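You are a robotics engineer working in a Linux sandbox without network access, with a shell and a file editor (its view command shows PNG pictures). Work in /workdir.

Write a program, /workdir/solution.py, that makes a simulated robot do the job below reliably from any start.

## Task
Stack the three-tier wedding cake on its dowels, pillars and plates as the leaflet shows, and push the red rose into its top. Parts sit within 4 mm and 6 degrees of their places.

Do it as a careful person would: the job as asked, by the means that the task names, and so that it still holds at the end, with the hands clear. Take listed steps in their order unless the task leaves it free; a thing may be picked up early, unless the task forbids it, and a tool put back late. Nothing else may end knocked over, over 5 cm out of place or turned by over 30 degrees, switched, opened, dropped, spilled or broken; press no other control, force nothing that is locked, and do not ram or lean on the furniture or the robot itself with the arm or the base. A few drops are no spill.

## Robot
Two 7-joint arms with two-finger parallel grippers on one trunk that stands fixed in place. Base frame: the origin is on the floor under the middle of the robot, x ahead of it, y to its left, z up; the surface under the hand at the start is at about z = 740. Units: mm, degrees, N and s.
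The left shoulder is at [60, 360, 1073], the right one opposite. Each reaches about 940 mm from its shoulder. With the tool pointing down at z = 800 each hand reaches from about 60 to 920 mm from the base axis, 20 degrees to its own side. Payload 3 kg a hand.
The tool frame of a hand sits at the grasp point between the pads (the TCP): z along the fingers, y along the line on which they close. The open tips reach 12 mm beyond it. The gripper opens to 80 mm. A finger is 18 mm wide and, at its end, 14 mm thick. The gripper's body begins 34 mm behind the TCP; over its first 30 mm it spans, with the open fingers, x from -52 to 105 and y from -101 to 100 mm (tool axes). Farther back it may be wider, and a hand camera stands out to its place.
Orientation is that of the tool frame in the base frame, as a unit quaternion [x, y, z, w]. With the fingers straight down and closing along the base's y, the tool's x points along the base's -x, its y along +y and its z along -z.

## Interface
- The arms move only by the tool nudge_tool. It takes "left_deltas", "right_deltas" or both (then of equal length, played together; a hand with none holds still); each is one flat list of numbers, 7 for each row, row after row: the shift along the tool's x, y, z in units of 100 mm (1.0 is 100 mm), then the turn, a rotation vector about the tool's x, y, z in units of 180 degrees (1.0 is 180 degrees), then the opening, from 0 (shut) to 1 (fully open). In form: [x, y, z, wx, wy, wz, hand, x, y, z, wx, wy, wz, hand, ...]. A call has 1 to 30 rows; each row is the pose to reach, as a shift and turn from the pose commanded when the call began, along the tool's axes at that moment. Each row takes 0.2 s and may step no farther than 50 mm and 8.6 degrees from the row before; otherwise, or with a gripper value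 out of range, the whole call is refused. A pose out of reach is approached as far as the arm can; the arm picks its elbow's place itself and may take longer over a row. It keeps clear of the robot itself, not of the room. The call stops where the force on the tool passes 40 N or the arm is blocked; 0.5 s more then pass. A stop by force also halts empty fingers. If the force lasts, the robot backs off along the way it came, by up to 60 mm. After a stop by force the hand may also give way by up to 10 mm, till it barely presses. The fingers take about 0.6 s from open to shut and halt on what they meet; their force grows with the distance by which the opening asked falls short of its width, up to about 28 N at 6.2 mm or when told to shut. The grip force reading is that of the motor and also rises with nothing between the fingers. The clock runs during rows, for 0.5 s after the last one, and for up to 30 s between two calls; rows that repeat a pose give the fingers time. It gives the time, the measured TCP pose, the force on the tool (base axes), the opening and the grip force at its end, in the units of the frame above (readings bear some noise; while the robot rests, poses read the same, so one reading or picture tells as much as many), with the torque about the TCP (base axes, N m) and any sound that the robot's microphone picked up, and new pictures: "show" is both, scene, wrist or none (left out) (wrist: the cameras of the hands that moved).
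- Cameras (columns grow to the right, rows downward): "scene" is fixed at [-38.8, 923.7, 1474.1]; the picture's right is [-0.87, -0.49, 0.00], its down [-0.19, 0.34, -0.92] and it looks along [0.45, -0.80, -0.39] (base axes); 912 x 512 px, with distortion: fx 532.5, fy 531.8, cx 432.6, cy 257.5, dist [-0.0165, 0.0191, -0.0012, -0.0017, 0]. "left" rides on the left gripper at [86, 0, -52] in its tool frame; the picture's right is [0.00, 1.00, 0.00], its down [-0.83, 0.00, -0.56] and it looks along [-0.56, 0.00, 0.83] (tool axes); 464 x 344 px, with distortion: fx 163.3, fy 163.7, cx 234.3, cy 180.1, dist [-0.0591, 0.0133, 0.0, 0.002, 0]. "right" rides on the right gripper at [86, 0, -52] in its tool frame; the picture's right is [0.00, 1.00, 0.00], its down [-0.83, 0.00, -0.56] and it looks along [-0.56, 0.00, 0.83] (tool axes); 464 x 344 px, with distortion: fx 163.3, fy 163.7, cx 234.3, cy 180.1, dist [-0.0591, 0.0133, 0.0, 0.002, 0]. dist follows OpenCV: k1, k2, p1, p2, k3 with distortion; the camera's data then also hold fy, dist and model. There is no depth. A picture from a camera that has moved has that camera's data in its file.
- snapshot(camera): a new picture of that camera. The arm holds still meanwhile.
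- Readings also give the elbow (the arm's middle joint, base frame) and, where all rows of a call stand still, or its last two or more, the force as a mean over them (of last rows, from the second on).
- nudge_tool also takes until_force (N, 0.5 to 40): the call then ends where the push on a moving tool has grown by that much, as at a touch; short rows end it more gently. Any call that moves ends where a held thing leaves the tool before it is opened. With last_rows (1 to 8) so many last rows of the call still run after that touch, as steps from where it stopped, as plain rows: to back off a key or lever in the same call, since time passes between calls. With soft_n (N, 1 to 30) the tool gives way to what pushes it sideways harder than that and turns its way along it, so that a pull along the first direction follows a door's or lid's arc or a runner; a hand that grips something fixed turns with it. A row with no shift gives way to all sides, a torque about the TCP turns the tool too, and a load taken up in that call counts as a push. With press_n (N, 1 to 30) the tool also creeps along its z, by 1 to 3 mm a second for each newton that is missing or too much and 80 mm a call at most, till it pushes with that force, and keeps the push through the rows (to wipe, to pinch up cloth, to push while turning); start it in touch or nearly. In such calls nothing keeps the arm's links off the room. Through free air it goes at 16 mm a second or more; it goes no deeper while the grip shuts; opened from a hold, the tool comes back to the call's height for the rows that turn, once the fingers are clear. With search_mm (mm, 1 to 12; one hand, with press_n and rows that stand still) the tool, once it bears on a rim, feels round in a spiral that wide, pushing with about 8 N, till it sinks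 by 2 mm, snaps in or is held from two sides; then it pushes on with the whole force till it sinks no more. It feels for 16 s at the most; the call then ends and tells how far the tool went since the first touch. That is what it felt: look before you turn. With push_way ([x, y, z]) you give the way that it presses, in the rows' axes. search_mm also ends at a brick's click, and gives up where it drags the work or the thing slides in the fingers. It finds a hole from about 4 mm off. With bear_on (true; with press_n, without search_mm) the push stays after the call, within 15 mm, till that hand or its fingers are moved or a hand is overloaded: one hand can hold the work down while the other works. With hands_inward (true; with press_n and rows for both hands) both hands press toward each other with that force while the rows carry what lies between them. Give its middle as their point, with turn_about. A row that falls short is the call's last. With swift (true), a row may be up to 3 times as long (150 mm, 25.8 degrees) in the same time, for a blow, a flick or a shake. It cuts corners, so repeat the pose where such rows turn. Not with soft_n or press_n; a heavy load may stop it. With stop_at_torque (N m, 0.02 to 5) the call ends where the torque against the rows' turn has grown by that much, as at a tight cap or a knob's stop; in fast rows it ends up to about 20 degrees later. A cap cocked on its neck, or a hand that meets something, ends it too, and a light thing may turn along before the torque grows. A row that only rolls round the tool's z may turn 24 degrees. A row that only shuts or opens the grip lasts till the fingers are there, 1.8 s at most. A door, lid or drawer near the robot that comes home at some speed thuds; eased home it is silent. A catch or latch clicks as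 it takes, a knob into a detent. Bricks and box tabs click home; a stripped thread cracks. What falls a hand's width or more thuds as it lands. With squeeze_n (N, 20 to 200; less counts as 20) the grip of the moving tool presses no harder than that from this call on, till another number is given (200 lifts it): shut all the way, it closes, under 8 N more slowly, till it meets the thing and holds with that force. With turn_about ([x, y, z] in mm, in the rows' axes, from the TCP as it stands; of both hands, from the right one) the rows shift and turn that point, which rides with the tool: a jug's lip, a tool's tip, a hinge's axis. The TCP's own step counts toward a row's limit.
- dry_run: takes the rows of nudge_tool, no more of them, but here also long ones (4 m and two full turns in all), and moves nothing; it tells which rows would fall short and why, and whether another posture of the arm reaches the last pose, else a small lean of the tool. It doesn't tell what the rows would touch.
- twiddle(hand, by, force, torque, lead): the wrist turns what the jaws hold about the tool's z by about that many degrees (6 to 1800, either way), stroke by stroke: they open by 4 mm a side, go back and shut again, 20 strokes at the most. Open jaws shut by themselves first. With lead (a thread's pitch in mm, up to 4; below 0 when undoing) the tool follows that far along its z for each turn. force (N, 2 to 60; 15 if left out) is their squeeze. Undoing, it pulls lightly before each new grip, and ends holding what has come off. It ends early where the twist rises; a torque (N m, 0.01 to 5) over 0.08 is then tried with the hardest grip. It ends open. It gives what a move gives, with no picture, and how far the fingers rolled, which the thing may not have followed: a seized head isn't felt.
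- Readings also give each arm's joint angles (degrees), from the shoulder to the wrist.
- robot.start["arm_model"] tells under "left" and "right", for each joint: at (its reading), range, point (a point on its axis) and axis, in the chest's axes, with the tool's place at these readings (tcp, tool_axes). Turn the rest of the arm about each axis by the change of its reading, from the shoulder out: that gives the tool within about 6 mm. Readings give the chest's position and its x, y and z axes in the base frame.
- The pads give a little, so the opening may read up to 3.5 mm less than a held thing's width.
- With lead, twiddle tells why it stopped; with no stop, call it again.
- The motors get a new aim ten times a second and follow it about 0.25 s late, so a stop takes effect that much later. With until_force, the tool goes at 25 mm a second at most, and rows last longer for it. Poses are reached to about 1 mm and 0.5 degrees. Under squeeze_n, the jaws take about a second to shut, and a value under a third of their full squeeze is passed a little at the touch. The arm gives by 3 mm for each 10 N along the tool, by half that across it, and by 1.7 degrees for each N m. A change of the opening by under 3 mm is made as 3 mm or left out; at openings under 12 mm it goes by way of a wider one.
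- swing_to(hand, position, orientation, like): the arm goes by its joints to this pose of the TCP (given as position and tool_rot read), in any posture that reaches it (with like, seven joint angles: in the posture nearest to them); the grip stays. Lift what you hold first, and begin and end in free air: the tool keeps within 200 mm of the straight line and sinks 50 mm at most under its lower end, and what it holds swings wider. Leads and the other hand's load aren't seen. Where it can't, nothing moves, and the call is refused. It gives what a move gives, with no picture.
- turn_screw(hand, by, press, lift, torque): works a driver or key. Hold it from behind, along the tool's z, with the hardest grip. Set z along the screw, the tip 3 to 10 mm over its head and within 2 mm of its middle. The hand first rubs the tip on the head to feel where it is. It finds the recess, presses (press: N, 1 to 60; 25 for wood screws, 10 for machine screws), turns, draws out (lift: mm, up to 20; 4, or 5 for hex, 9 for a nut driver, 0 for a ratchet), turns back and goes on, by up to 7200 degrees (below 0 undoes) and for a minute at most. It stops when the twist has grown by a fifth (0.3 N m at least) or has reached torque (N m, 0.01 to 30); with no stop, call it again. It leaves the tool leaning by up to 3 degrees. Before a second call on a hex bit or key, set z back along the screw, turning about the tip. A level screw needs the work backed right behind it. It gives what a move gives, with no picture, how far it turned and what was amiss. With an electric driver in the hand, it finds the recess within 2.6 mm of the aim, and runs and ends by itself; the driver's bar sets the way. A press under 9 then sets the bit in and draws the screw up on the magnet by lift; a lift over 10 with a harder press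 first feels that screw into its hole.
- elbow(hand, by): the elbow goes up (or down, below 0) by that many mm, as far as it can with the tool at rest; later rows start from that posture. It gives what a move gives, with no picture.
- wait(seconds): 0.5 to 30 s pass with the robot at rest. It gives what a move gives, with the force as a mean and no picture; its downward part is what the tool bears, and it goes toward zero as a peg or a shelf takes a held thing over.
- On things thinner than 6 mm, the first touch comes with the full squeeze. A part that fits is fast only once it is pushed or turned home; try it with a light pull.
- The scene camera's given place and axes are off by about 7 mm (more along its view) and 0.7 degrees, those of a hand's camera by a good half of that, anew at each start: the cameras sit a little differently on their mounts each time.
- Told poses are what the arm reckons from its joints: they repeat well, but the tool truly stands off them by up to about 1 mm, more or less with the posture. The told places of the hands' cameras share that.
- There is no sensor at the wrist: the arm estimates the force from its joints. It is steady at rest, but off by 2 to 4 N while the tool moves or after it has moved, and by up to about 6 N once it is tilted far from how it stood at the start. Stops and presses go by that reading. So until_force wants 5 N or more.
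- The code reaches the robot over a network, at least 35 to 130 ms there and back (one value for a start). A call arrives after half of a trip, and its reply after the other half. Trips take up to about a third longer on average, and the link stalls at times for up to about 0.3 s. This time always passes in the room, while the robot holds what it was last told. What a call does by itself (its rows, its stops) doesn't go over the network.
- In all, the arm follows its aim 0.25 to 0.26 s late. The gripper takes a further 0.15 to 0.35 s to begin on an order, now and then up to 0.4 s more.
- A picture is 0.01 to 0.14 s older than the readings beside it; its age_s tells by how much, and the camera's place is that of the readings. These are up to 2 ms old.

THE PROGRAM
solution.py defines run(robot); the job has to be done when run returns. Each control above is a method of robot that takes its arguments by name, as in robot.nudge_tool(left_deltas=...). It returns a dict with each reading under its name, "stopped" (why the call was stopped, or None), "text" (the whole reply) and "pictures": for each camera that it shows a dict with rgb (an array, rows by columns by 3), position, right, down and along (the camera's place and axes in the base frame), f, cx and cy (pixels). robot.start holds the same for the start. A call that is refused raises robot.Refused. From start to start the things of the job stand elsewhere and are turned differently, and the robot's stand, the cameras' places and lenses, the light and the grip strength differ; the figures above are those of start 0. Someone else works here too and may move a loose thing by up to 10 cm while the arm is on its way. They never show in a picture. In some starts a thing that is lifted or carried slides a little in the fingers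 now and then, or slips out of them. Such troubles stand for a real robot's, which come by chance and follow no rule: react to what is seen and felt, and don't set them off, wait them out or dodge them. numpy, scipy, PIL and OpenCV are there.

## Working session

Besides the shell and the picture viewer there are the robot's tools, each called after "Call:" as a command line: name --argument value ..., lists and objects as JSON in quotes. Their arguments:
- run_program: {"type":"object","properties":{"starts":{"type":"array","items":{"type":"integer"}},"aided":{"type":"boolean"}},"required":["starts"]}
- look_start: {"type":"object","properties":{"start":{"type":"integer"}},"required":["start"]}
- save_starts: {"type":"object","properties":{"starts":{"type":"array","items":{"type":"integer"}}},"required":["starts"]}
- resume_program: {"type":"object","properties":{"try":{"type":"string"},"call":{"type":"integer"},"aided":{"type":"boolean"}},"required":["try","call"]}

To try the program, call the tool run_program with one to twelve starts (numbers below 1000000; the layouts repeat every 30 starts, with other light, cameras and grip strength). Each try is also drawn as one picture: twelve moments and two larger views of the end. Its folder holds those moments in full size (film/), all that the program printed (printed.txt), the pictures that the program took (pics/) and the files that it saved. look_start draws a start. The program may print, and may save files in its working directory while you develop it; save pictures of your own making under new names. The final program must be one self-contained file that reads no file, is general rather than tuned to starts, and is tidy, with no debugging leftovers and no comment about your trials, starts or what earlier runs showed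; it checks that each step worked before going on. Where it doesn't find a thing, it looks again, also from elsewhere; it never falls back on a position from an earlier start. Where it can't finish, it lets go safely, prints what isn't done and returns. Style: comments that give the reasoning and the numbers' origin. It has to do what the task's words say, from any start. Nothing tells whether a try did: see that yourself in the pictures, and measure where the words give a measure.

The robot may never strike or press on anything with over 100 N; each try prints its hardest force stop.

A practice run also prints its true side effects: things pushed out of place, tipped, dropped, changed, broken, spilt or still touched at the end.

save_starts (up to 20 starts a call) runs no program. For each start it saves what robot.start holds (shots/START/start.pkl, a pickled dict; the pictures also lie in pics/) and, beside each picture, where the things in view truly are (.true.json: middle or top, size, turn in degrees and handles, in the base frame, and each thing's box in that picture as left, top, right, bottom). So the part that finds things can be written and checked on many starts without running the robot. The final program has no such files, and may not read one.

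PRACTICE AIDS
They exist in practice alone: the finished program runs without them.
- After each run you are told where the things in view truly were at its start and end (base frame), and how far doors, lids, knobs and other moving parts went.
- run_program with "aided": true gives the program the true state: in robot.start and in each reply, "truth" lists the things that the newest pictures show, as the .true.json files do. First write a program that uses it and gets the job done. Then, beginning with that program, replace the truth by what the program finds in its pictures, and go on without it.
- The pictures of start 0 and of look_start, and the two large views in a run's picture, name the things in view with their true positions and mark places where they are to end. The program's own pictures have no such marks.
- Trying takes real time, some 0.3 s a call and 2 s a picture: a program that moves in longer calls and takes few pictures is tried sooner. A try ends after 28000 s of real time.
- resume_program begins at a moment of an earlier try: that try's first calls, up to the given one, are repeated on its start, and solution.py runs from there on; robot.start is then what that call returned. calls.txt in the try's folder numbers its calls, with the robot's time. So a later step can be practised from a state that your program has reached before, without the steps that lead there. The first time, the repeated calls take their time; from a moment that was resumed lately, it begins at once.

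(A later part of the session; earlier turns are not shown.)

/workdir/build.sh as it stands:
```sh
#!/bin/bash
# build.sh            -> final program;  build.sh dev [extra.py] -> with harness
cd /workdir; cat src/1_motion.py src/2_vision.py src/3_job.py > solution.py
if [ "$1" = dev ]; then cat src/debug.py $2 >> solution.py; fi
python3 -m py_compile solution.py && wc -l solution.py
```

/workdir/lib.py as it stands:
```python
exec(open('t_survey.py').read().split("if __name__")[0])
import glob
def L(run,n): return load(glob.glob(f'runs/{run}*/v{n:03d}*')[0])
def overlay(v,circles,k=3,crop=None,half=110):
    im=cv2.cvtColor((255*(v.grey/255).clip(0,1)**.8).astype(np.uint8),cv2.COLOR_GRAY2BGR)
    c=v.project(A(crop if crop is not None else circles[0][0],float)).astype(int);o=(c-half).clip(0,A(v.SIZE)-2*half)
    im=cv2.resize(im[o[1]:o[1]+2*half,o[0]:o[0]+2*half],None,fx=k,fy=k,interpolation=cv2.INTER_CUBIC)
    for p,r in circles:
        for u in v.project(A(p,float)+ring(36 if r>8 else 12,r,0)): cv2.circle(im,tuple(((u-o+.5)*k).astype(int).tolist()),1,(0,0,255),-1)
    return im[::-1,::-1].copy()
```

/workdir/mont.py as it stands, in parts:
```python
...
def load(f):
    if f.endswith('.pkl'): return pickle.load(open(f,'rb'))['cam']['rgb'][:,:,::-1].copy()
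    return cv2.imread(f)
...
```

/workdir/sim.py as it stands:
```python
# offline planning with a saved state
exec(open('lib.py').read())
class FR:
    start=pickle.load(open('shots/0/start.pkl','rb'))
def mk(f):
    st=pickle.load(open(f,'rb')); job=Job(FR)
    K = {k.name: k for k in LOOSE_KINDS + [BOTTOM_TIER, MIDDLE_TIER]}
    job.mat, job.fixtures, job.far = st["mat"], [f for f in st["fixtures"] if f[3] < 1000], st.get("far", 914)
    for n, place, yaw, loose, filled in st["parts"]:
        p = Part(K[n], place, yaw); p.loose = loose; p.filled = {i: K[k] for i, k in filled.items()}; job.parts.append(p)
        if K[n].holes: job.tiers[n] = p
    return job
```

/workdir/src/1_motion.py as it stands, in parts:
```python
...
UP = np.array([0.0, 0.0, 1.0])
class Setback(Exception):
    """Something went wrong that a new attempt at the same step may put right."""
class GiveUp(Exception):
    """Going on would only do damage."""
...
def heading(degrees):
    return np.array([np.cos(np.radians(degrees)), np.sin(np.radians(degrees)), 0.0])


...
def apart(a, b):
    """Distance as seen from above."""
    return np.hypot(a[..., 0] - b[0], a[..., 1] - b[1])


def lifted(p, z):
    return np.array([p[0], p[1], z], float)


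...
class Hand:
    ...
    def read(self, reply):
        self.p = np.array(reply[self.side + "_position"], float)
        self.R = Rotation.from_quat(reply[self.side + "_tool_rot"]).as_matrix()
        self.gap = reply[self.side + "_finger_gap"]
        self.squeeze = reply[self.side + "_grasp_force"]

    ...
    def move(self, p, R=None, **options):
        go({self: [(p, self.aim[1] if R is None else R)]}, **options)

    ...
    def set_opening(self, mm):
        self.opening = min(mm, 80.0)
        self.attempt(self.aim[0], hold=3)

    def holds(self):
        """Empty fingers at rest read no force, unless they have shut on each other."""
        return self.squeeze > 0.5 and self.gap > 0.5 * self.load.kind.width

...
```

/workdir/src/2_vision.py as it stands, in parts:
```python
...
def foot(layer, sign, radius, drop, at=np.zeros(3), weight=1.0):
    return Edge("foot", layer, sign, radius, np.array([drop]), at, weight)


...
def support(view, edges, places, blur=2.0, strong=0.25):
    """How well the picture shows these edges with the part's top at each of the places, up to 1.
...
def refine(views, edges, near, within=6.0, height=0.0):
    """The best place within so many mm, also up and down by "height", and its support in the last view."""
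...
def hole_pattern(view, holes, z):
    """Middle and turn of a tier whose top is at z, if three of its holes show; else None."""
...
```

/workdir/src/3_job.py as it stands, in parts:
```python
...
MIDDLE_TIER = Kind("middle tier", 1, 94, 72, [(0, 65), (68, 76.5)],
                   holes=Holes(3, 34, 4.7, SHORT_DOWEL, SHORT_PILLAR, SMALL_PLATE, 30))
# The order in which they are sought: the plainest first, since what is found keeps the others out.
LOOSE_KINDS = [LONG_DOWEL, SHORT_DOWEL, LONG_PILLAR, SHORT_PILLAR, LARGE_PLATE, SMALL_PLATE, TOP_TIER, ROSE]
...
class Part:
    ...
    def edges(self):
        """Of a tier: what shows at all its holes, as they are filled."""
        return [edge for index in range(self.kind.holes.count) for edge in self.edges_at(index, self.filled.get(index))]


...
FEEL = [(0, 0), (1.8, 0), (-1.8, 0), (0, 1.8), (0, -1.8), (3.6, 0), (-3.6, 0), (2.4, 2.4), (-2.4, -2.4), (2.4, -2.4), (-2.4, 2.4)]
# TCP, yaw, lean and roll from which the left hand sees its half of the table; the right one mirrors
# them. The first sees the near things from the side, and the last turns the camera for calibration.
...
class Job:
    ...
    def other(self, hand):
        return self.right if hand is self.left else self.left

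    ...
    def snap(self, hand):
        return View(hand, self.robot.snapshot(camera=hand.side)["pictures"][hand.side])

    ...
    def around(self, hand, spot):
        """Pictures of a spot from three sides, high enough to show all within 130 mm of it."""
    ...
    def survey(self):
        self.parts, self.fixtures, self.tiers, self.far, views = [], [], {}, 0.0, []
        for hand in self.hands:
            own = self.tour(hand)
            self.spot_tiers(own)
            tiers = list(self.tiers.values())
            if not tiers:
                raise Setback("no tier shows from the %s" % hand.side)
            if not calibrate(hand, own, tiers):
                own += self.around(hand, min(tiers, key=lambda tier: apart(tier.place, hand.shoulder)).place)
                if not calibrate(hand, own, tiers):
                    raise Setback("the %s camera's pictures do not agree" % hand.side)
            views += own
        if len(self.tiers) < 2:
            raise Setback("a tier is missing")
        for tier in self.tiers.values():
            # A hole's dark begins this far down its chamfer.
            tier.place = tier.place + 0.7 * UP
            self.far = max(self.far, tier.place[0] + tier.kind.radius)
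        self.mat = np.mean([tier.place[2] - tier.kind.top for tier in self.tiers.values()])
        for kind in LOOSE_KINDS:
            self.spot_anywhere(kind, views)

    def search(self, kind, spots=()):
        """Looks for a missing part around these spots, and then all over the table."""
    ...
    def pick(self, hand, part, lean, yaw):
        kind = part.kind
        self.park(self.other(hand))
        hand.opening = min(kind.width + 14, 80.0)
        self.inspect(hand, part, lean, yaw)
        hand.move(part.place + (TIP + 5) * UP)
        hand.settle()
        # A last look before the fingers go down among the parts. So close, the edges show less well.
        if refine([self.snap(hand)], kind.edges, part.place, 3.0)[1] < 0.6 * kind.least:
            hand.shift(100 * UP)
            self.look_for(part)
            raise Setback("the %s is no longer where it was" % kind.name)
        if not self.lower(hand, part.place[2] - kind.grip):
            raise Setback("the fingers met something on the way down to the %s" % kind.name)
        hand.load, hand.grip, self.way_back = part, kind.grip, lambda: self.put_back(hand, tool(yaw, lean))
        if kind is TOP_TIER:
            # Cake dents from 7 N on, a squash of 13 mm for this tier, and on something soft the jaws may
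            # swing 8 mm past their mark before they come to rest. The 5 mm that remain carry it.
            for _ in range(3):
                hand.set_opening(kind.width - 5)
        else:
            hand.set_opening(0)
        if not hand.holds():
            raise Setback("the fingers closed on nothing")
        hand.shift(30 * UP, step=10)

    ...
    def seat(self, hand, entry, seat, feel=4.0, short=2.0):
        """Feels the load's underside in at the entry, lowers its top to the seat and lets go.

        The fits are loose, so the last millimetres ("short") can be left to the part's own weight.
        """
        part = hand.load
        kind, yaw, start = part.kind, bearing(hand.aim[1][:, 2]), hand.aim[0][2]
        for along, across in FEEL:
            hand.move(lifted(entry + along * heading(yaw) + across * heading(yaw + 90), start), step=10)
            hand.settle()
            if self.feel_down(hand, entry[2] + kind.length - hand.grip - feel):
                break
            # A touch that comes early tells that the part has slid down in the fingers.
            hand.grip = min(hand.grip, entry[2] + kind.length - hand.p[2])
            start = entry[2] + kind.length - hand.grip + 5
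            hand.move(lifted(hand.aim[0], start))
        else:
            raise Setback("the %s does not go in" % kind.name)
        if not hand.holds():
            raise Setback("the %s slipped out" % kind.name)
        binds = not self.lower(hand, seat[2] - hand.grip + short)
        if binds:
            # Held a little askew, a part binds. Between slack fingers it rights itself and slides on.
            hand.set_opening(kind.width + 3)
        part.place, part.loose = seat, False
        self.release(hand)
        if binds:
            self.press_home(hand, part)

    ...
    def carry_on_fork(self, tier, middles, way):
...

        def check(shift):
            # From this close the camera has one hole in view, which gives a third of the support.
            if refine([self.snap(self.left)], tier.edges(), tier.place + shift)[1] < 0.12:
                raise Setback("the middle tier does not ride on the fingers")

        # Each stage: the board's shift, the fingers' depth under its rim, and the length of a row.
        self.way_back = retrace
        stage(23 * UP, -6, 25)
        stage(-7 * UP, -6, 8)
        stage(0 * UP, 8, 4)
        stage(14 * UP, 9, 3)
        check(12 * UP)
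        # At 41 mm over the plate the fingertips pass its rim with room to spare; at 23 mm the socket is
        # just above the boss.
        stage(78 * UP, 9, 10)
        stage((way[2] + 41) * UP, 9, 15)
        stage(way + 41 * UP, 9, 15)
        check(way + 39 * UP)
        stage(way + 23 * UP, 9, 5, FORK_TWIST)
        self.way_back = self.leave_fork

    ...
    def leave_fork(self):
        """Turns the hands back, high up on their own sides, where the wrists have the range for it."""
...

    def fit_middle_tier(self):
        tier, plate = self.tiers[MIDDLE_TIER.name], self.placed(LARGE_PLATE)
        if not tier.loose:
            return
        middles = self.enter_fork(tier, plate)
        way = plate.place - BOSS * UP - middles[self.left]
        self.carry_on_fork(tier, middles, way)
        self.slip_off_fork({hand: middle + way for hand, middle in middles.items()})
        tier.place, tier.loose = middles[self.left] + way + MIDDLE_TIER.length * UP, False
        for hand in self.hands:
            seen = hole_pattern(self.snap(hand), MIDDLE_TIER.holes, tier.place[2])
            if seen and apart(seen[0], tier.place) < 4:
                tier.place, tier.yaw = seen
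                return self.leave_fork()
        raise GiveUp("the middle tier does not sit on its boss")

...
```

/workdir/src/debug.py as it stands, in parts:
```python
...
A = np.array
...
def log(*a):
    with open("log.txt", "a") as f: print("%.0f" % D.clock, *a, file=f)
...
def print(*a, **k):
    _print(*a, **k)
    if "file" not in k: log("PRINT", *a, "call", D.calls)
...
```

```bash
cd /workdir; grep -h calib runs/03[126]_*/log.txt runs/041*/log.txt | sed 's/\[(array.*//' | awk '{$1="";$2="";print}' | sort -u | paste - - - | head -30; head -c 600 runs/041_start24/calls.txt; cat > t6.py <<'E'
import re,glob,numpy as np,collections
np.set_printoptions(precision=1,suppress=True)
num=lambda s:np.array([float(x) for x in s.split()])
S=collections.defaultdict(list)
for f in glob.glob('runs/036_*/log.txt')+glob.glob('runs/041_*/log.txt'):
    held=None;state=0
    for l in open(f):
        m=re.search(r'plan (.*?) \[.*\] (left|right)',l)
        if m: kind=m[1]+' '+m[2];held=None;state=0
        m=re.search(r'carried \[(.*?)\]',l)
        if m: state=1;car=num(m[1])
        m=re.search(r'held .* off \[(.*?)\]',l)
        if m and state==1: held=num(m[1]);S[kind,'held'].append(held)
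        m=re.search(r'measure_tier \[(.*?)\].*T\[.*? \[(.*?)\].* z\[(.*?)\]',l)
        if m and state in(1,2):
            e=num(m[1])-np.r_[num(m[2]),num(m[3])[1]];S[kind,'meas%d'%state].append(e);state+=1
        m=re.search(r'inspect \[(.*?)\].*T\[.*? \[(.*?)\].* z\[(.*?)\]',l)
        if m: S[kind,'insp'].append(num(m[1])-np.r_[num(m[2]),num(m[3])[1]])
for k in sorted(S): print(k,len(S[k]),np.median(S[k],0),np.std(S[k],0))
E
python3 t6.py
```

```text
  left True [ 0. -1. -2.8 -0.5 -0.1 -0.2]	  left True [ 0.1 -0.9 -3. -0.5 -0.1 -0.2]	  left True [ 0.2 -3.2 4. -0.1 -0.5 0.2]
  left True [ 0.4 -1.2 -2.1 -0.1 0.2 0.4]	  left True [ 0.7 -0.2 4.3 -0.3 0.1 0.1]	  left True [ 0.7 -0.3 4.3 -0.3 0.1 0.1]
  left True [ 1.3 -2.8 0.5 -0.1 0.8 0.3]	  left True [ 1.3 0. 3.3 -0.4 0.2 0.3]	  left True [ 1.4 0.1 3.2 -0.3 0.2 0.3]
  left True [ 2.1 -3.4 -4.8 -0.1 0.5 0.4]	  left True [ 2.4 -0.3 -1.6 0. 0.1 0. ]	  left True [ 3.1 -0.1 5.2 -0.3 -0.1 -0.3]
  left True [ 3.1 -2.6 0.7 0.1 0.3 -0.4]	  left True [ 3.3 1.5 -5.9 0. 0.2 -0.3]	  left True [ 3.4 1.6 -5.9 0. 0.2 -0.3]
  left True [-0.1 -4.2 -4.1 0.3 0.3 -0.6]	  left True [-1. 4.4 2.6 -0.6 -0.4 -0.3]	  left True [-1.1 0.2 8.1 -0.3 -0. 0.3]
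  left True [-1.7 2.1 1.7 -0.5 0.3 -0. ]	  left True [-1.8 1.5 -5.8 -0.1 0.2 0.2]	  left True [-2.4 -1.3 -2.3 -0.1 0.4 -0.3]
  left True [-2.5 -1.6 -1.9 -0.1 0.4 0.2]	  left True [-2.7 -2.6 6.3 -0.2 0.1 -0.6]	  left True [-5.5 0.8 -4. -0.1 0.4 0.3]
  right True [ 0.1 -1. -1. -0.2 0.2 0.4]	  right True [ 0.3 -1. -0.9 -0.2 0.2 0.4]	  right True [ 0.7 0. 1.2 -0. 0.1 -0.2]
  right True [ 1.1 -3.2 -0.6 -0.4 -0.2 -0.2]	  right True [ 1.1 1.1 2.4 -0.2 0. 0. ]	  right True [ 1.9 2.9 10.5 -0.2 -0. -0.6]
  right True [ 2.4 -1.2 -0.5 -0.4 0.4 -0. ]	  right True [ 2.7 -4.2 4.1 -0.2 0. 0.3]	  right True [ 2.8 -2.3 -0.1 -0.3 -0.1 -0.1]
  right True [ 3.4 3.3 7.1 -0.1 -0.2 0.2]	  right True [ 3.8 0.3 4.6 -0.3 -0.7 0.3]	  right True [ 3.9 0.3 4.7 -0.3 -0.7 0.3]
  right True [ 6. -2. 9.5 -0.2 -0.4 0.4]	  right True [-0.6 -3.5 5.8 -0.1 0.4 0.2]	  right True [-0.7 -3.5 5.8 -0.1 0.5 0.1]
  right True [-0.8 1.8 -7.6 -0.3 -0.1 -0.1]	  right True [-1. 0.5 -9.4 -0.5 -0.3 0.1]	  right True [-1.1 -2.3 -0.8 -0.2 0.2 -0.3]
  right True [-1.5 1.8 -5.1 -0.2 -0.1 0.7]	  right True [-1.8 2.1 -1.6 -0.1 0.6 0.2]	  right True [-1.9 2.1 -0.1 -0.4 -0. 0.1]
  right True [-3.3 0.8 3.1 -0.4 0.1 0.7]	  right True [-4.4 -2.3 5.4 -0. -0.1 0.2]	  right True [-4.6 -2.1 5.4 0.1 -0. 0.1]
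1 1.8 s nudge_tool
2 3.8 s nudge_tool
3 3.9 s snapshot
4 5.9 s nudge_tool
5 6.0 s snapshot
6 8.5 s nudge_tool
7 8.6 s snapshot
8 12.4 s nudge_tool
9 12.5 s snapshot
10 17.3 s nudge_tool
11 19.7 s nudge_tool
12 19.8 s snapshot
13 21.7 s nudge_tool
14 21.8 s snapshot
15 24.2 s nudge_tool
16 24.3 s snapshot
17 28.3 s nudge_tool
18 28.4 s snapshot
19 38.5 s nudge_tool
20 42.7 s nudge_tool
21 42.8 s snapshot
22 43.8 s nudge_tool
23 44.8 s nudge_tool
24 44.9 s snapshot
25 47.1 s nudge_tool
26 48.7 s nudge_tool
27 50.1 s nudge_tool
28 53.6 s nudge_tool
29 54.5 s nudge_tool
30 54.7 s snapshot
31 55.7 ('large plate right', 'held') 18 [ 0.2  0.  -0.3] [0.6 0.7 0.7]
('large plate right', 'insp') 18 [-0.4 -0.1  0.5] [0.4 0.6 0.6]
('large plate right', 'meas1') 16 [ 0.1 -0.6  0.4] [0.3 0.5 0.6]
('large plate right', 'meas2') 16 [-0.1  0.3  0.3] [0.4 0.5 0.5]
('long dowel left', 'held') 48 [ 0.2 -0.2 -0.5] [0.7 0.7 3.2]
('long dowel left', 'insp') 48 [-0.2 -0.2  0.4] [0.5 0.6 0.5]
('long dowel left', 'meas1') 48 [ 0.3 -0.4  0.4] [0.4 0.6 0.6]
('long dowel left', 'meas2') 48 [ 0.3 -0.4  0.2] [0.4 0.6 0.6]
('long dowel right', 'held') 16 [ 0.4 -0.1 -0.4] [0.6 0.7 0.8]
('long dowel right', 'insp') 16 [-0.4 -0.1  0.4] [0.3 0.4 0.5]
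('long dowel right', 'meas1') 16 [ 0.2 -0.2  0.1] [0.4 0.6 0.6]
('long dowel right', 'meas2') 16 [ 0.3 -0.2  0.2] [0.4 0.7 0.5]
('long pillar left', 'held') 16 [ 0.1  0.  -0.8] [0.8 0.5 0.8]
('long pillar left', 'insp') 16 [-0.2 -0.1  0.4] [0.6 0.7 0.5]
('long pillar left', 'meas1') 16 [ 0.5 -0.4  0. ] [0.3 0.7 0.6]
('long pillar left', 'meas2') 16 [ 0.6 -0.8 -0.2] [0.4 0.8 0.6]
('long pillar right', 'held') 48 [ 0.3  0.1 -0.2] [0.6 0.7 0.8]
('long pillar right', 'insp') 48 [-0.4 -0.7  0.4] [0.4 0.5 0.5]
('long pillar right', 'meas1') 48 [ 0.5  0.2 -0.1] [0.5 0.7 0.5]
('long pillar right', 'meas2') 48 [ 0.8  0.1 -0.3] [0.5 0.7 0.4]
('rose right', 'insp') 1 [-0.9 -0.4  0.7] [0. 0. 0.]
('short dowel right', 'held') 42 [ 0.5  0.2 -0.6] [0.6 0.6 0.7]
('short dowel right', 'insp') 42 [-0.7 -0.3  0.5] [0.5 0.6 0.5]
('short dowel right', 'meas1') 42 [0.5 0.2 0. ] [0.5 0.7 0.4]
('short dowel right', 'meas2') 42 [0.3 0.1 0.2] [0.5 0.7 0.4]
('short pillar left', 'held') 31 [ 0.  -0.2 -0.1] [0.6 0.6 2.2]
('short pillar left', 'insp') 31 [-0.1  0.   0.5] [0.4 0.6 0.5]
('short pillar left', 'meas1') 42 [0.4 0.  0.1] [0.5 0.5 0.6]
('short pillar left', 'meas2') 42 [ 0.6 -0.1  0.2] [0.5 0.6 0.6]
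('small plate left', 'held') 3 [ 0.5  0.3 -0.8] [0.2 0.4 0.7]
('small plate left', 'insp') 6 [-0.1 -0.8 -0. ] [0.3 0.3 0.4]
('top tier left', 'held') 1 [ 0.6  0.8 -1.5] [0. 0. 0.]
('top tier left', 'insp') 1 [-0.4 -1.2  1.2] [0. 0. 0.]
```

```bash
cd /workdir; cat x6.py | head -50; for r in 038 039 040; do for d in runs/${r}_*; do echo == $d; grep -v -e spot -e calib $d/log.txt | cut -c1-150 | tail -22; done; done | head -150
```

```text
def exp(job):
    global TOP_TIER
    part = job.placed(TOP_TIER)
    grip = 16
    TOP_TIER = TOP_TIER._replace(grip=grip); part.kind = TOP_TIER
    hand, lean, yaw = job.left, 22, 22.5
    job.park(job.right)
    hand.opening = 80.0
    job.inspect(hand, part, lean, yaw)
    grasp = part.place - grip * UP
    hand.move(grasp + (grip + 20) * UP); hand.settle()
    log("lower", job.lower(hand, grasp[2]), hand.p)
    job.snap(hand)
    def poll(n):
        r = []
        for _ in range(n):
            o = job.robot.dry_run(left_deltas=[0, 0, 0, 0, 0, 0, hand.opening / 80])
            if "left_finger_gap" not in o: o = job.robot.wait(seconds=0.5)
            r.append((o["clock"], o["left_finger_gap"], o["left_grasp_force"]))
        return r
    for mm, opt in [(63, {})] * 2 + [(61, {})] * 3 + [(61, dict(squeeze_n=20))] * 3 + [(57, dict(squeeze_n=20))] * 3:
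        out = []
        hand.opening = mm; t = D.clock
        s = hand.attempt(hand.aim[0], hold=1, **opt)
        out.append((mm, opt, hand.gap, hand.squeeze, bool(s), round(D.clock - t, 1)))
        out.append([x[1:] for x in poll(4)])
        s = hand.attempt(hand.aim[0] + 15 * UP, step=10); out.append(("lift", hand.gap, hand.squeeze, bool(s)))
        job.snap(hand)
        hand.attempt(grasp, step=10)
        log(D.n, out)
        hand.set_opening(80)
        job.snap(hand)
    hand.shift(80 * UP)
def CUSTOM(job): return [("survey", job.persist, job.survey), ("exp", exp, job)]
== runs/038_start16
81   stop ['play', 'attempt', 'set_opening'] stopped in row 3 (left hand): the held thing left the tool; the commanded pose is now the  [-0.4, 0.6, 0.
81   squash 7 59.0 3.1
83   squash 10 57.1 4.3
84   lifted 22 57.1 4.7
86   up 23 57.1 4.2
88   down 24 57.1 4.0
93   waited 25 57.1 4.5
96   set down 26 0.86210182754985 57.1 4.2
104   v28 inspect [863.9 241.2 805.7] d [0.3 0.2 0. ] fit 0.90 
108 lower True [864.3 241.3 787. ]
109   squash 4 62.3 1.5
111   stop ['play', 'attempt', 'set_opening'] stopped in row 3 (left hand): the held thing left the tool; the commanded pose is now the  [-0.2, -0.8, 
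111   squash 7 59.0 3.3
112   squash 10 57.1 4.8
113   squash 13 53.8 7.3
115   lifted 31 53.8 6.9
116   up 32 53.8 7.3
118   down 33 53.8 7.7
124   waited 34 53.8 7.7
126   set down 35 0.6621018275498045 53.8 7.1
129 PRINT Done: exp call 91
133 end cpu 12 calls 92 pics 35
== runs/038_start17
87   up 23 56.3 2.0
89   down 24 56.3 2.1
94   waited 25 56.3 2.0
97   stop ['play', 'attempt', 'lower'] stopped in row 8 (left hand): the force on the tool changed by as much as was asked; the c [-3.3, -0.7, 1.2] [2
98   set down 26 2.469587918975094 56.3 3.0
107   v28 inspect [865.6 239.3 805. ] d [ 0.5 -0.3  0. ] fit 0.90 
111 lower True [865.4 239.7 786.5]
113   squash 4 61.9 0.3
114   stop ['play', 'attempt', 'set_opening'] stopped in row 3 (left hand): the held thing left the tool; the commanded pose is now the  [-0.3, -1.8, 
114   squash 7 51.1 8.6
115   stop ['play', 'attempt', 'set_opening'] stopped in row 3 (left hand): the held thing left the tool; the commanded pose is now the  [-3.3, -0.8, 
115   squash 10 49.0 11.7
116   stop ['play', 'attempt', 'set_opening'] stopped in row 3 (left hand): the held thing left the tool; the commanded pose is now the  [-2.7, -0.3, 
116   squash 13 51.4 5.7
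118   lifted 31 51.4 5.0
119   up 32 51.4 4.8
121   down 33 51.4 5.3
126   waited 34 51.4 4.3
129   stop ['play', 'attempt', 'lower'] stopped in row 8 (left hand): the force on the tool changed by as much as was asked; the c [-0.9, 0.2, -0.1] [
130   set down 35 0.969587918975094 51.4 5.4
133 PRINT Done: exp call 94
137 end cpu 13 calls 95 pics 35
== runs/039_start17
73 [(56, 56.0, 0.0, True, 1.6), ('w', 56.3, 1.9), ('lift', 56.3, 2.0, False)]
76   stop ['play', 'attempt', 'exp'] stopped in row 1 (left hand): the held thing left the tool; the commanded pose is now the  [-4.1, -0.8, 1.1] [0.1
80 [(69, 68.9, 0.0, False, 0.9), (56, 53.5, 4.2, True, 1.1), ('w', 56.7, 11.5), ('lift', 56.0, 2.1, False)]
84   stop ['play', 'attempt', 'exp'] stopped in row 1 (left hand): the held thing left the tool; the commanded pose is now the  [-0.8, 0.3, 0.4] [0.2,
88 [(69, 68.9, 0.0, False, 1.2), (56, 49.0, 10.1, True, 1.0), ('w', 56.3, 1.9), ('lift', 56.3, 1.7, False)]
93   stop ['play', 'attempt', 'exp'] stopped in row 1 (left hand): the held thing left the tool; the commanded pose is now the  [-4.1, -0.6, -0.6] [0.
96 [(69, 68.9, 0.1, False, 0.9), (56, 56.3, 1.7, True, 1.7), ('w', 56.3, 1.7), ('lift', 56.3, 1.7, False)]
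101   stop ['play', 'attempt', 'exp'] stopped in row 1 (left hand): the held thing left the tool; the commanded pose is now the  [-2.7, 0.4, 0.5] [0.3
105 [(69, 68.9, 0.0, False, 1.1), (56, 52.8, 28.5, True, 1.0), ('w', 56.3, 1.5), ('lift', 56.3, 2.3, False)]
109   stop ['play', 'attempt', 'exp'] stopped in row 1 (left hand): the held thing left the tool; the commanded pose is now the  [-2.1, -0.3, -0.7] [0
110   stop ['play', 'attempt', 'exp'] stopped in row 1 (left hand): the held thing left the tool; the commanded pose is now the  [-2.2, -0.3, -0.3] [0
114 [(62, 61.9, 0.6, False, 1.2), (59, 58.4, 0.9, True, 1.2), (56, 54.9, 2.7, True, 1.1), ('w', 54.9, 2.0), ('lift', 54.9, 2.5, False)]
117   stop ['play', 'attempt', 'exp'] stopped in row 1 (left hand): the held thing left the tool; the commanded pose is now the  [-2.6, 0.5, -1.2] [0.
118   stop ['play', 'attempt', 'exp'] stopped in row 1 (left hand): the held thing left the tool; the commanded pose is now the  [-2.6, 0.3, -1.4] [0.
122 [(62, 61.9, 0.1, False, 1.0), (59, 58.4, 0.9, True, 1.2), (56, 54.9, 2.5, True, 1.1), ('w', 54.9, 2.3), ('lift', 54.9, 2.4, False)]
126   stop ['play', 'attempt', 'exp'] stopped in row 1 (left hand): the held thing left the tool; the commanded pose is now the  [-2.8, -0.1, -0.2] [0
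127   stop ['play', 'attempt', 'exp'] stopped in row 1 (left hand): the held thing left the tool; the commanded pose is now the  [-2.7, 0.5, 0.2] [0.3
130 [(62, 61.9, 0.0, False, 1.2), (59, 57.7, 1.7, True, 1.0), (56, 55.3, 2.5, True, 1.1), ('w', 55.3, 1.6), ('lift', 55.3, 1.7, False)]
133   stop ['play', 'attempt', 'exp'] stopped in row 1 (left hand): the held thing left the tool; the commanded pose is now the  [-1.7, -1.0, 1.3] [0.
137 [(56, 55.3, 2.2, True, 1.3), ('w', 55.3, 2.4), ('lift', 55.3, 2.1, False)]
140 PRINT Done: exp call 87
143 end cpu 8 calls 88 pics 12
== runs/039_start18
28 PRINT Done: survey call 18
41   v10 inspect [865.1 239.2 805.5] d [-1.9 -0.8  0. ] fit 0.89 T[top cake tier [865. 240.] y-90 t0 z[750. 805.]]
46 lower True [865.1 238.9 789.6]
51 [(56, 58.3, 4.9, False, 1.3), ('w', 57.6, 4.8), ('lift', 57.2, 3.4, False)]
58 [(56, 58.3, 4.8, False, 1.2), ('w', 57.2, 3.4), ('lift', 57.2, 4.3, False)]
65 [(56, 57.2, 4.1, False, 1.9), ('w', 57.2, 4.3), ('lift', 57.2, 4.4, False)]
71 [(56, 58.3, 5.0, False, 1.2), ('w', 57.2, 4.7), ('lift', 57.2, 4.5, False)]
79 [(69, 69.1, 0.0, False, 1.1), (56, 58.0, 4.5, False, 1.4), ('w', 57.2, 4.3), ('lift', 57.2, 3.7, False)]
86 [(69, 69.1, 0.1, False, 1.0), (56, 58.0, 4.5, False, 1.3), ('w', 57.2, 4.0), ('lift', 57.2, 4.1, False)]
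93 [(69, 69.1, 0.1, False, 1.0), (56, 58.3, 4.7, False, 1.1), ('w', 57.2, 3.8), ('lift', 57.2, 4.1, False)]
102 [(69, 69.1, 0.1, False, 1.2), (56, 57.2, 4.0, False, 1.8), ('w', 57.2, 4.2), ('lift', 57.2, 3.8, False)]
106   stop ['play', 'attempt', 'exp'] stopped in row 1 (left hand): the held thing left the tool; the commanded pose is now the  [0.6, 0.1, 2.0] [1.9,
110 [(62, 62.6, 2.0, False, 1.2), (59, 56.2, 16.4, True, 1.4), (56, 56.5, 4.7, False, 1.2), ('w', 58.3, 6.4), ('lift', 56.9, 3.1, False)]
116   stop ['play', 'attempt', 'exp'] stopped in row 1 (left hand): the held thing left the tool; the commanded pose is now the  [-0.1, 0.5, 1.5] [1.8
119 [(62, 62.6, 1.5, False, 1.2), (59, 59.0, 2.6, False, 1.0), (56, 54.4, 18.5, True, 1.5), ('w', 56.9, 1.9), ('lift', 56.9, 2.3, False)]
123   stop ['play', 'attempt', 'exp'] stopped in row 1 (left hand): the held thing left the tool; the commanded pose is now the  [0.4, -0.1, 0.7] [1.8
125   stop ['play', 'attempt', 'exp'] stopped in row 1 (left hand): the held thing left the tool; the commanded pose is now the  [0.3, -0.5, 0.7] [1.8
128 [(62, 62.3, 1.3, False, 1.2), (59, 53.3, 8.1, True, 1.2), (56, 51.1, 11.3, True, 1.7), ('w', 56.9, 2.6), ('lift', 56.9, 2.0, False)]
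136 [(56, 56.5, 3.2, False, 1.8), ('w', 56.5, 2.7), ('lift', 56.2, 3.0, False)]
138 PRINT Done: exp call 87
142 end cpu 8 calls 88 pics 12
== runs/039_start22
28 PRINT Done: survey call 18
41   v10 inspect [865.3 240.5 804.4] d [1.3 0.5 0. ] fit 0.89 
46 lower True [865.9 240.3 789.1]
51 [(56, 57.0, 4.8, False, 1.2), ('w', 57.0, 5.1), ('lift', 57.0, 4.5, False)]
58 [(56, 57.0, 4.7, False, 1.2), ('w', 57.0, 4.5), ('lift', 57.0, 4.2, False)]
64 [(56, 57.0, 4.8, False, 1.2), ('w', 57.0, 4.2), ('lift', 56.8, 4.4, False)]
71 [(56, 57.0, 4.6, False, 1.0), ('w', 57.0, 5.2), ('lift', 56.8, 4.6, False)]
78 [(69, 69.0, 0.0, False, 1.3), (56, 57.0, 5.0, False, 1.2), ('w', 57.0, 4.4), ('lift', 56.8, 4.2, False)]
86 [(69, 69.0, 0.1, False, 1.2), (56, 57.0, 4.5, False, 1.2), ('w', 57.0, 4.7), ('lift', 56.8, 4.7, False)]
94 [(69, 69.0, 0.0, False, 1.0), (56, 57.0, 4.4, False, 1.2), ('w', 57.0, 4.0), ('lift', 56.8, 4.6, False)]
101 [(69, 69.0, 0.0, False, 1.0), (56, 57.0, 4.5, False, 1.0), ('w', 57.0, 4.7), ('lift', 57.0, 4.5, False)]
105   stop ['play', 'attempt', 'exp'] stopped in row 1 (left hand): the held thing left the tool; the commanded pose is now the  [1.3, -0.2, 1.4] [0.6
110 [(62, 62.3, 1.5, False, 1.2), (59, 59.1, 2.6, True, 1.4), (56, 57.0, 4.4, False, 1.0), ('w', 57.0, 3.8), ('lift', 57.0, 4.3, False)]
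114   stop ['play', 'attempt', 'exp'] stopped in row 1 (left hand): the held thing left the tool; the commanded pose is now the  [0.3, -0.1, 0.1] [0.6
119 [(62, 62.3, 1.6, False, 1.3), (59, 59.1, 3.2, True, 1.2), (56, 57.0, 4.5, False, 1.1), ('w', 57.0, 4.7), ('lift', 57.0, 4.0, False)]
123   stop ['play', 'attempt', 'exp'] stopped in row 1 (left hand): the held thing left the tool; the commanded pose is now the  [1.0, 0.2, 1.0] [0.7,
128 [(62, 62.3, 2.0, False, 1.3), (59, 59.1, 2.8, True, 1.3), (56, 57.0, 3.3, False, 1.0), ('w', 57.0, 4.3), ('lift', 57.0, 4.6, False)]
134 [(56, 57.0, 5.2, False, 1.3), ('w', 57.0, 3.3), ('lift', 57.0, 3.8, False)]
137 PRINT Done: exp call 87
141 end cpu 7 calls 88 pics 12
== runs/040_start17
54 12 [(63, {}, 61.9, 1.4, True, 1.4), [(61.9, 1.5), (61.9, 1.1), (61.9, 1.2), (61.9, 1.5)], ('lift', 61.9, 1.7, False)]
57   stop ['play', 'attempt', 'exp'] stopped in row 1 (left hand): the held thing left the tool; the commanded pose is now the  [-3.5, -2.1, 1.4] [0.5
64 14 [(63, {}, 54.9, 6.9, True, 1.3), [(63.0, 1.1), (63.0, 1.1), (63.0, 0.9), (63.0, 1.6)], ('lift', 63.3, 1.3, False)]
66   stop ['play', 'attempt', 'exp'] stopped in row 1 (left hand): the held thing left the tool; the commanded pose is now the  [-2.2, -2.6, 0.4] [0.6
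73 16 [(61, {}, 58.8, 3.5, True, 1.2), [(60.2, 4.8), (61.6, 1.9), (60.9, 1.2), (60.9, 1.8)], ('lift', 60.9, 1.6, False)]
76   stop ['play', 'attempt', 'exp'] stopped in row 1 (left hand): the held thing left the tool; the commanded pose is now the  [-2.1, -0.9, -1.8] [0.
83 18 [(61, {}, 61.6, 0.8, True, 1.5), [(53.5, 9.6), (60.5, 1.2), (61.2, 1.4), (61.2, 1.3)], ('lift', 61.2, 1.6, False)]
86   stop ['play', 'attempt', 'exp'] stopped in row 1 (left hand): the held thing left the tool; the commanded pose is now the  [-2.6, -1.4, 2.4] [0.6
95   stop ['play', 'attempt', 'exp'] stopped in row 3 (left hand): the held thing left the tool; the commanded pose is now the  [-3.2, -0.4, -1.4] [0.
95 20 [(61, {}, 53.5, 10.8, True, 1.4), [(61.6, 1.5), (61.2, 1.2), (61.2, 1.7), (61.2, 1.4)], ('lift', 61.9, 1.8, False)]
103   stop ['play', 'attempt', 'exp'] stopped in row 1 (left hand): the held thing left the tool; the commanded pose is now the  [-2.0, -2.6, -1.3] [0
104 22 [(61, {'squeeze_n': 20}, 61.2, 1.7, False, 1.9), [(61.2, 1.4), (61.2, 1.5), (61.2, 1.8), (61.2, 1.6)], ('lift', 61.2, 2.1, True)]
114 24 [(61, {'squeeze_n': 20}, 61.2, 1.5, False, 1.9), [(61.2, 1.8), (61.2, 0.9), (61.2, 1.3), (61.2, 1.9)], ('lift', 61.2, 1.4, False)]
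124 26 [(61, {'squeeze_n': 20}, 61.2, 1.1, False, 2.0), [(61.2, 0.8), (61.2, 1.4), (61.2, 1.3), (61.2, 1.6)], ('lift', 61.2, 2.0, False)]
132   stop ['play', 'attempt', 'exp'] stopped in row 1 (left hand): the held thing left the tool; the commanded pose is now the  [-2.9, -1.0, -1.6] [0
133 28 [(57, {'squeeze_n': 20}, 58.1, 9.2, False, 1.6), [(56.7, 3.6), (56.7, 3.5), (56.7, 3.8), (56.7, 4.2)], ('lift', 56.7, 4.1, True)]
137   stop ['play', 'attempt', 'exp'] stopped in row 1 (left hand): the held thing left the tool; the commanded pose is now the  [-2.8, -1.5, 0.6] [0.
144 30 [(57, {'squeeze_n': 20}, 56.7, 4.0, True, 2.1), [(56.7, 3.9), (56.7, 4.2), (56.7, 3.6), (56.3, 3.4)], ('lift', 56.3, 3.7, False)]
147   stop ['play', 'attempt', 'exp'] stopped in row 1 (left hand): the held thing left the tool; the commanded pose is now the  [-1.5, -1.8, -2.4] [0
154 32 [(57, {'squeeze_n': 20}, 56.3, 4.3, True, 2.2), [(56.3, 3.2), (56.3, 3.5), (56.3, 3.4), (56.3, 3.8)], ('lift', 56.3, 3.9, False)]
157 PRINT Done: exp call 94
161 end cpu 9 calls 95 pics 33
== runs/040_start18
28 PRINT Done: survey call 18
42   v10 inspect [865.  239.3 805.8] d [ 1.  -0.7  0. ] fit 0.82 T[top cake tier [865. 240.] y-90 t0 z[750. 805.]]
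47 lower True [865.2 239.  789.9]
55 12 [(63, {}, 63.7, 1.7, False, 1.3), [(63.4, 1.3), (63.4, 1.3), (63.4, 1.4), (63.4, 1.0)], ('lift', 63.7, 1.4, False)]
65 14 [(63, {}, 63.7, 2.3, False, 1.3), [(63.4, 1.5), (63.4, 1.2), (63.4, 1.5), (63.4, 1.9)], ('lift', 63.4, 1.8, False)]
75 16 [(61, {}, 61.9, 2.5, False, 1.2), [(61.6, 1.7), (61.6, 2.3), (61.6, 2.1), (61.6, 1.8)], ('lift', 61.6, 1.9, False)]
85 18 [(61, {}, 62.3, 3.0, False, 1.1), [(61.6, 1.0), (61.6, 1.5), (61.6, 1.6), (61.6, 1.6)], ('lift', 61.6, 1.7, False)]
94 20 [(61, {}, 61.9, 3.0, False, 1.2), [(61.6, 1.3), (61.6, 1.6), (61.6, 1.6), (61.6, 2.0)], ('lift', 61.6, 1.3, False)]
98   stop ['play', 'attempt', 'exp'] stopped in row 1 (left hand): the held thing left the tool; the commanded pose is now the  [0.2, 1.0, 2.8] [2.7, 
105 22 [(61, {'squeeze_n': 20}, 55.4, 9.6, True, 1.9), [(61.6, 1.6), (61.9, 1.3), (61.9, 1.2), (61.9, 1.9)], ('lift', 61.9, 2.0, False)]
108   stop ['play', 'attempt', 'exp'] stopped in row 1 (left hand): the held thing left the tool; the commanded pose is now the  [1.1, -0.4, 1.1] [2.7
115 24 [(61, {'squeeze_n': 20}, 60.1, 3.3, True, 1.7), [(59.8, 2.5), (59.8, 2.3), (59.8, 2.4), (59.8, 2.9)], ('lift', 59.8, 3.0, False)]
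119   stop ['play', 'attempt', 'exp'] stopped in row 1 (left hand): the held thing left the tool; the commanded pose is now the  [0.0, 0.4, 0.9] [2.7,
126 26 [(61, {'squeeze_n': 20}, 60.1, 3.4, True, 2.1), [(60.1, 2.7), (60.1, 3.0), (60.1, 2.6), (60.1, 2.3)], ('lift', 60.1, 2.4, False)]
```

```bash
cd /workdir; python3 - <<'E'
s=open('src/3_job.py').read()
def rep(a,b):
    global s
    assert s.count(a)==1,(s.count(a),a)
    s=s.replace(a,b)
rep('''        def check(shift):
            # From this close the camera has one hole in view, which gives a third of the support.
            if refine([self.snap(self.left)], tier.edges(), tier.place + shift)[1] < 0.12:
                raise Setback("the middle tier does not ride on the fingers")

''','')
rep('''        check(12 * UP)
''','''        # From this close the holes are out of view, but the board's rim shows well against the mat.
        if refine([self.snap(self.left)], BOARD, tier.place + 12 * UP, 3.0, height=2.0)[1] < 0.6:
            raise Setback("the middle tier does not ride on the fingers")
''')
rep('''        check(way + 39 * UP)
''','')
rep('''# The order in which they are sought''','''BOARD = [foot("white", 1, MIDDLE_TIER.radius, 69)]
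# The order in which they are sought''')
rep('''        for hand in self.hands:
            seen = hole_pattern(self.snap(hand), MIDDLE_TIER.holes, tier.place[2])
            if seen and apart(seen[0], tier.place) < 4:
                tier.place, tier.yaw = seen
                return self.leave_fork()
        raise GiveUp("the middle tier does not sit on its boss")
''','''        views = [self.snap(hand) for hand in self.hands]
        self.leave_fork()
        if not self.sits(tier, views) and not self.sits(tier, self.around(self.left, tier.place)):
            raise GiveUp("the middle tier does not sit on its boss")
''')
rep('''    def fit_middle_tier(self):
''','''    def sits(self, tier, views):
        """Whether a view shows the tier's holes where they belong; if so, takes its place and turn from it."""
        for view in views:
            seen = hole_pattern(view, tier.kind.holes, tier.place[2])
            if seen and apart(seen[0], tier.place) < 4:
                tier.place, tier.yaw = seen
                return True
        return False

    def fit_middle_tier(self):
''')
rep('''swing 8 mm past their mark before they come to rest. The 5 mm that remain carry it.''','''swing 8 mm past their mark before they come to rest. A squash of 4 mm is enough to carry it.''')
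rep("hand.set_opening(kind.width - 5)","hand.set_opening(kind.width - 4)")
rep("hand.move(lifted(entry + along * heading(yaw) + across * heading(yaw + 90), start), step=10)","hand.move(lifted(entry + (along - SAG) * heading(yaw) + across * heading(yaw + 90), start), step=10)")
rep('''# TCP, yaw, lean and roll from''','''# The outstretched arm hangs a little lower than it tells, so the camera, which looks down at about 45
# degrees, puts a hole that much too far. Left in, this would add up from storey to storey.
SAG = 0.7
# TCP, yaw, lean and roll from''')
open('src/3_job.py','w').write(s)
s=open('src/1_motion.py').read()
rep('''"""Empty fingers at rest read no force, unless they have shut on each other."""
        return self.squeeze > 0.5''','''"""Empty fingers at rest read 0.1 N at most, unless they have shut on each other."""
        return self.squeeze > 0.25''')
open('src/1_motion.py','w').write(s)
E
cat > t3.py <<'E'
exec(open('sim.py').read())
fs=[]
for run in sorted(glob.glob('runs/036_*')):
    fs+=sorted(glob.glob(run+'/v*_fit_middle_tier.pkl'))[3:4]
for run in sorted(glob.glob('runs/041_*')):
    fs+=sorted(glob.glob(run+'/v*_check.pkl'))[:1]
import re
for f in fs:
    v=load(f); n=int(f.split('/v')[1][:3])
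    l=[l for l in open(f.rsplit('/',1)[0]+'/log.txt') if 'v%d measure_tier'%(n-1) in l][0]
    top=A([float(x) for x in re.search(r'\[(.*?)\]',l)[1].split()])+12*UP
    p,fit=refine([v],BOARD,top,3.0,height=2.0)
    print(f[5:22],p-top,'%.2f'%fit,['%.2f'%refine([v],BOARD,top+d,3.0,height=2.0)[1] for d in(-12*UP,A([0,15,0]),A([0,-15,0]),A([15,0,0]))])
E
python3 t3.py
```

```text
036_start14/v053_ [ 0.    0.15 -0.3 ] 0.94 ['0.78', '0.21', '0.44', '0.15']
036_start15/v053_ [ 0.65 -0.15  0.95] 0.90 ['0.64', '0.15', '0.30', '-0.09']
036_start16/v053_ [0.5  0.15 0.05] 0.96 ['0.57', '-0.10', '0.48', '-0.27']
036_start17/v053_ [ 1.   -0.5   2.15] 0.97 ['0.90', '0.14', '0.16', '-0.06']
036_start18/v053_ [0.5  0.5  2.65] 0.97 ['0.65', '0.09', '0.42', '0.01']
036_start19/v059_ [2.15 1.2  1.45] 0.94 ['0.61', '-0.11', '0.45', '0.07']
036_start20/v053_ [1.   1.15 0.05] 0.97 ['0.89', '-0.07', '0.49', '0.11']
036_start21/v053_ [ 2.   -0.5   1.65] 0.86 ['0.42', '0.09', '0.20', '-0.04']
036_start22/v053_ [0.35 0.85 2.3 ] 0.91 ['0.75', '0.08', '0.44', '-0.27']
036_start7/v060_f [-0.15 -1.    1.85] 0.94 ['0.77', '0.14', '0.33', '0.01']
041_start17/v053_ [ 0.5  -1.    0.45] 0.97 ['0.94', '0.09', '0.35', '0.18']
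041_start23/v053_ [ 0.85 -0.35  1.05] 0.99 ['0.62', '-0.23', '0.37', '-0.09']
041_start24/v053_ [ 0.7  -0.8   2.45] 0.96 ['0.70', '-0.03', '0.38', '0.11']
041_start25/v053_ [ 1.85 -0.15  1.45] 0.96 ['0.55', '0.13', '0.25', '0.27']
041_start26/v054_ [1.7  0.35 0.  ] 0.93 ['0.70', '0.13', '0.33', '-0.08']
041_start27/v053_ [-1.15  2.65 -0.45] 0.86 ['0.36', '0.02', '0.24', '-0.12']
```

```bash
cd /workdir; sed -i 's/tier.place + 12 \* UP, 3.0, height=2.0)\[1\] < 0.6/tier.place + 12 * UP, 3.0)[1] < 0.6/' src/3_job.py; grep -n "BOARD" src/3_job.py; ./build.sh dev
```

```text
43:BOARD = [foot("white", 1, MIDDLE_TIER.radius, 69)]
587:        if refine([self.snap(self.left)], BOARD, tier.place + 12 * UP, 3.0)[1] < 0.6:
1305 solution.py
```

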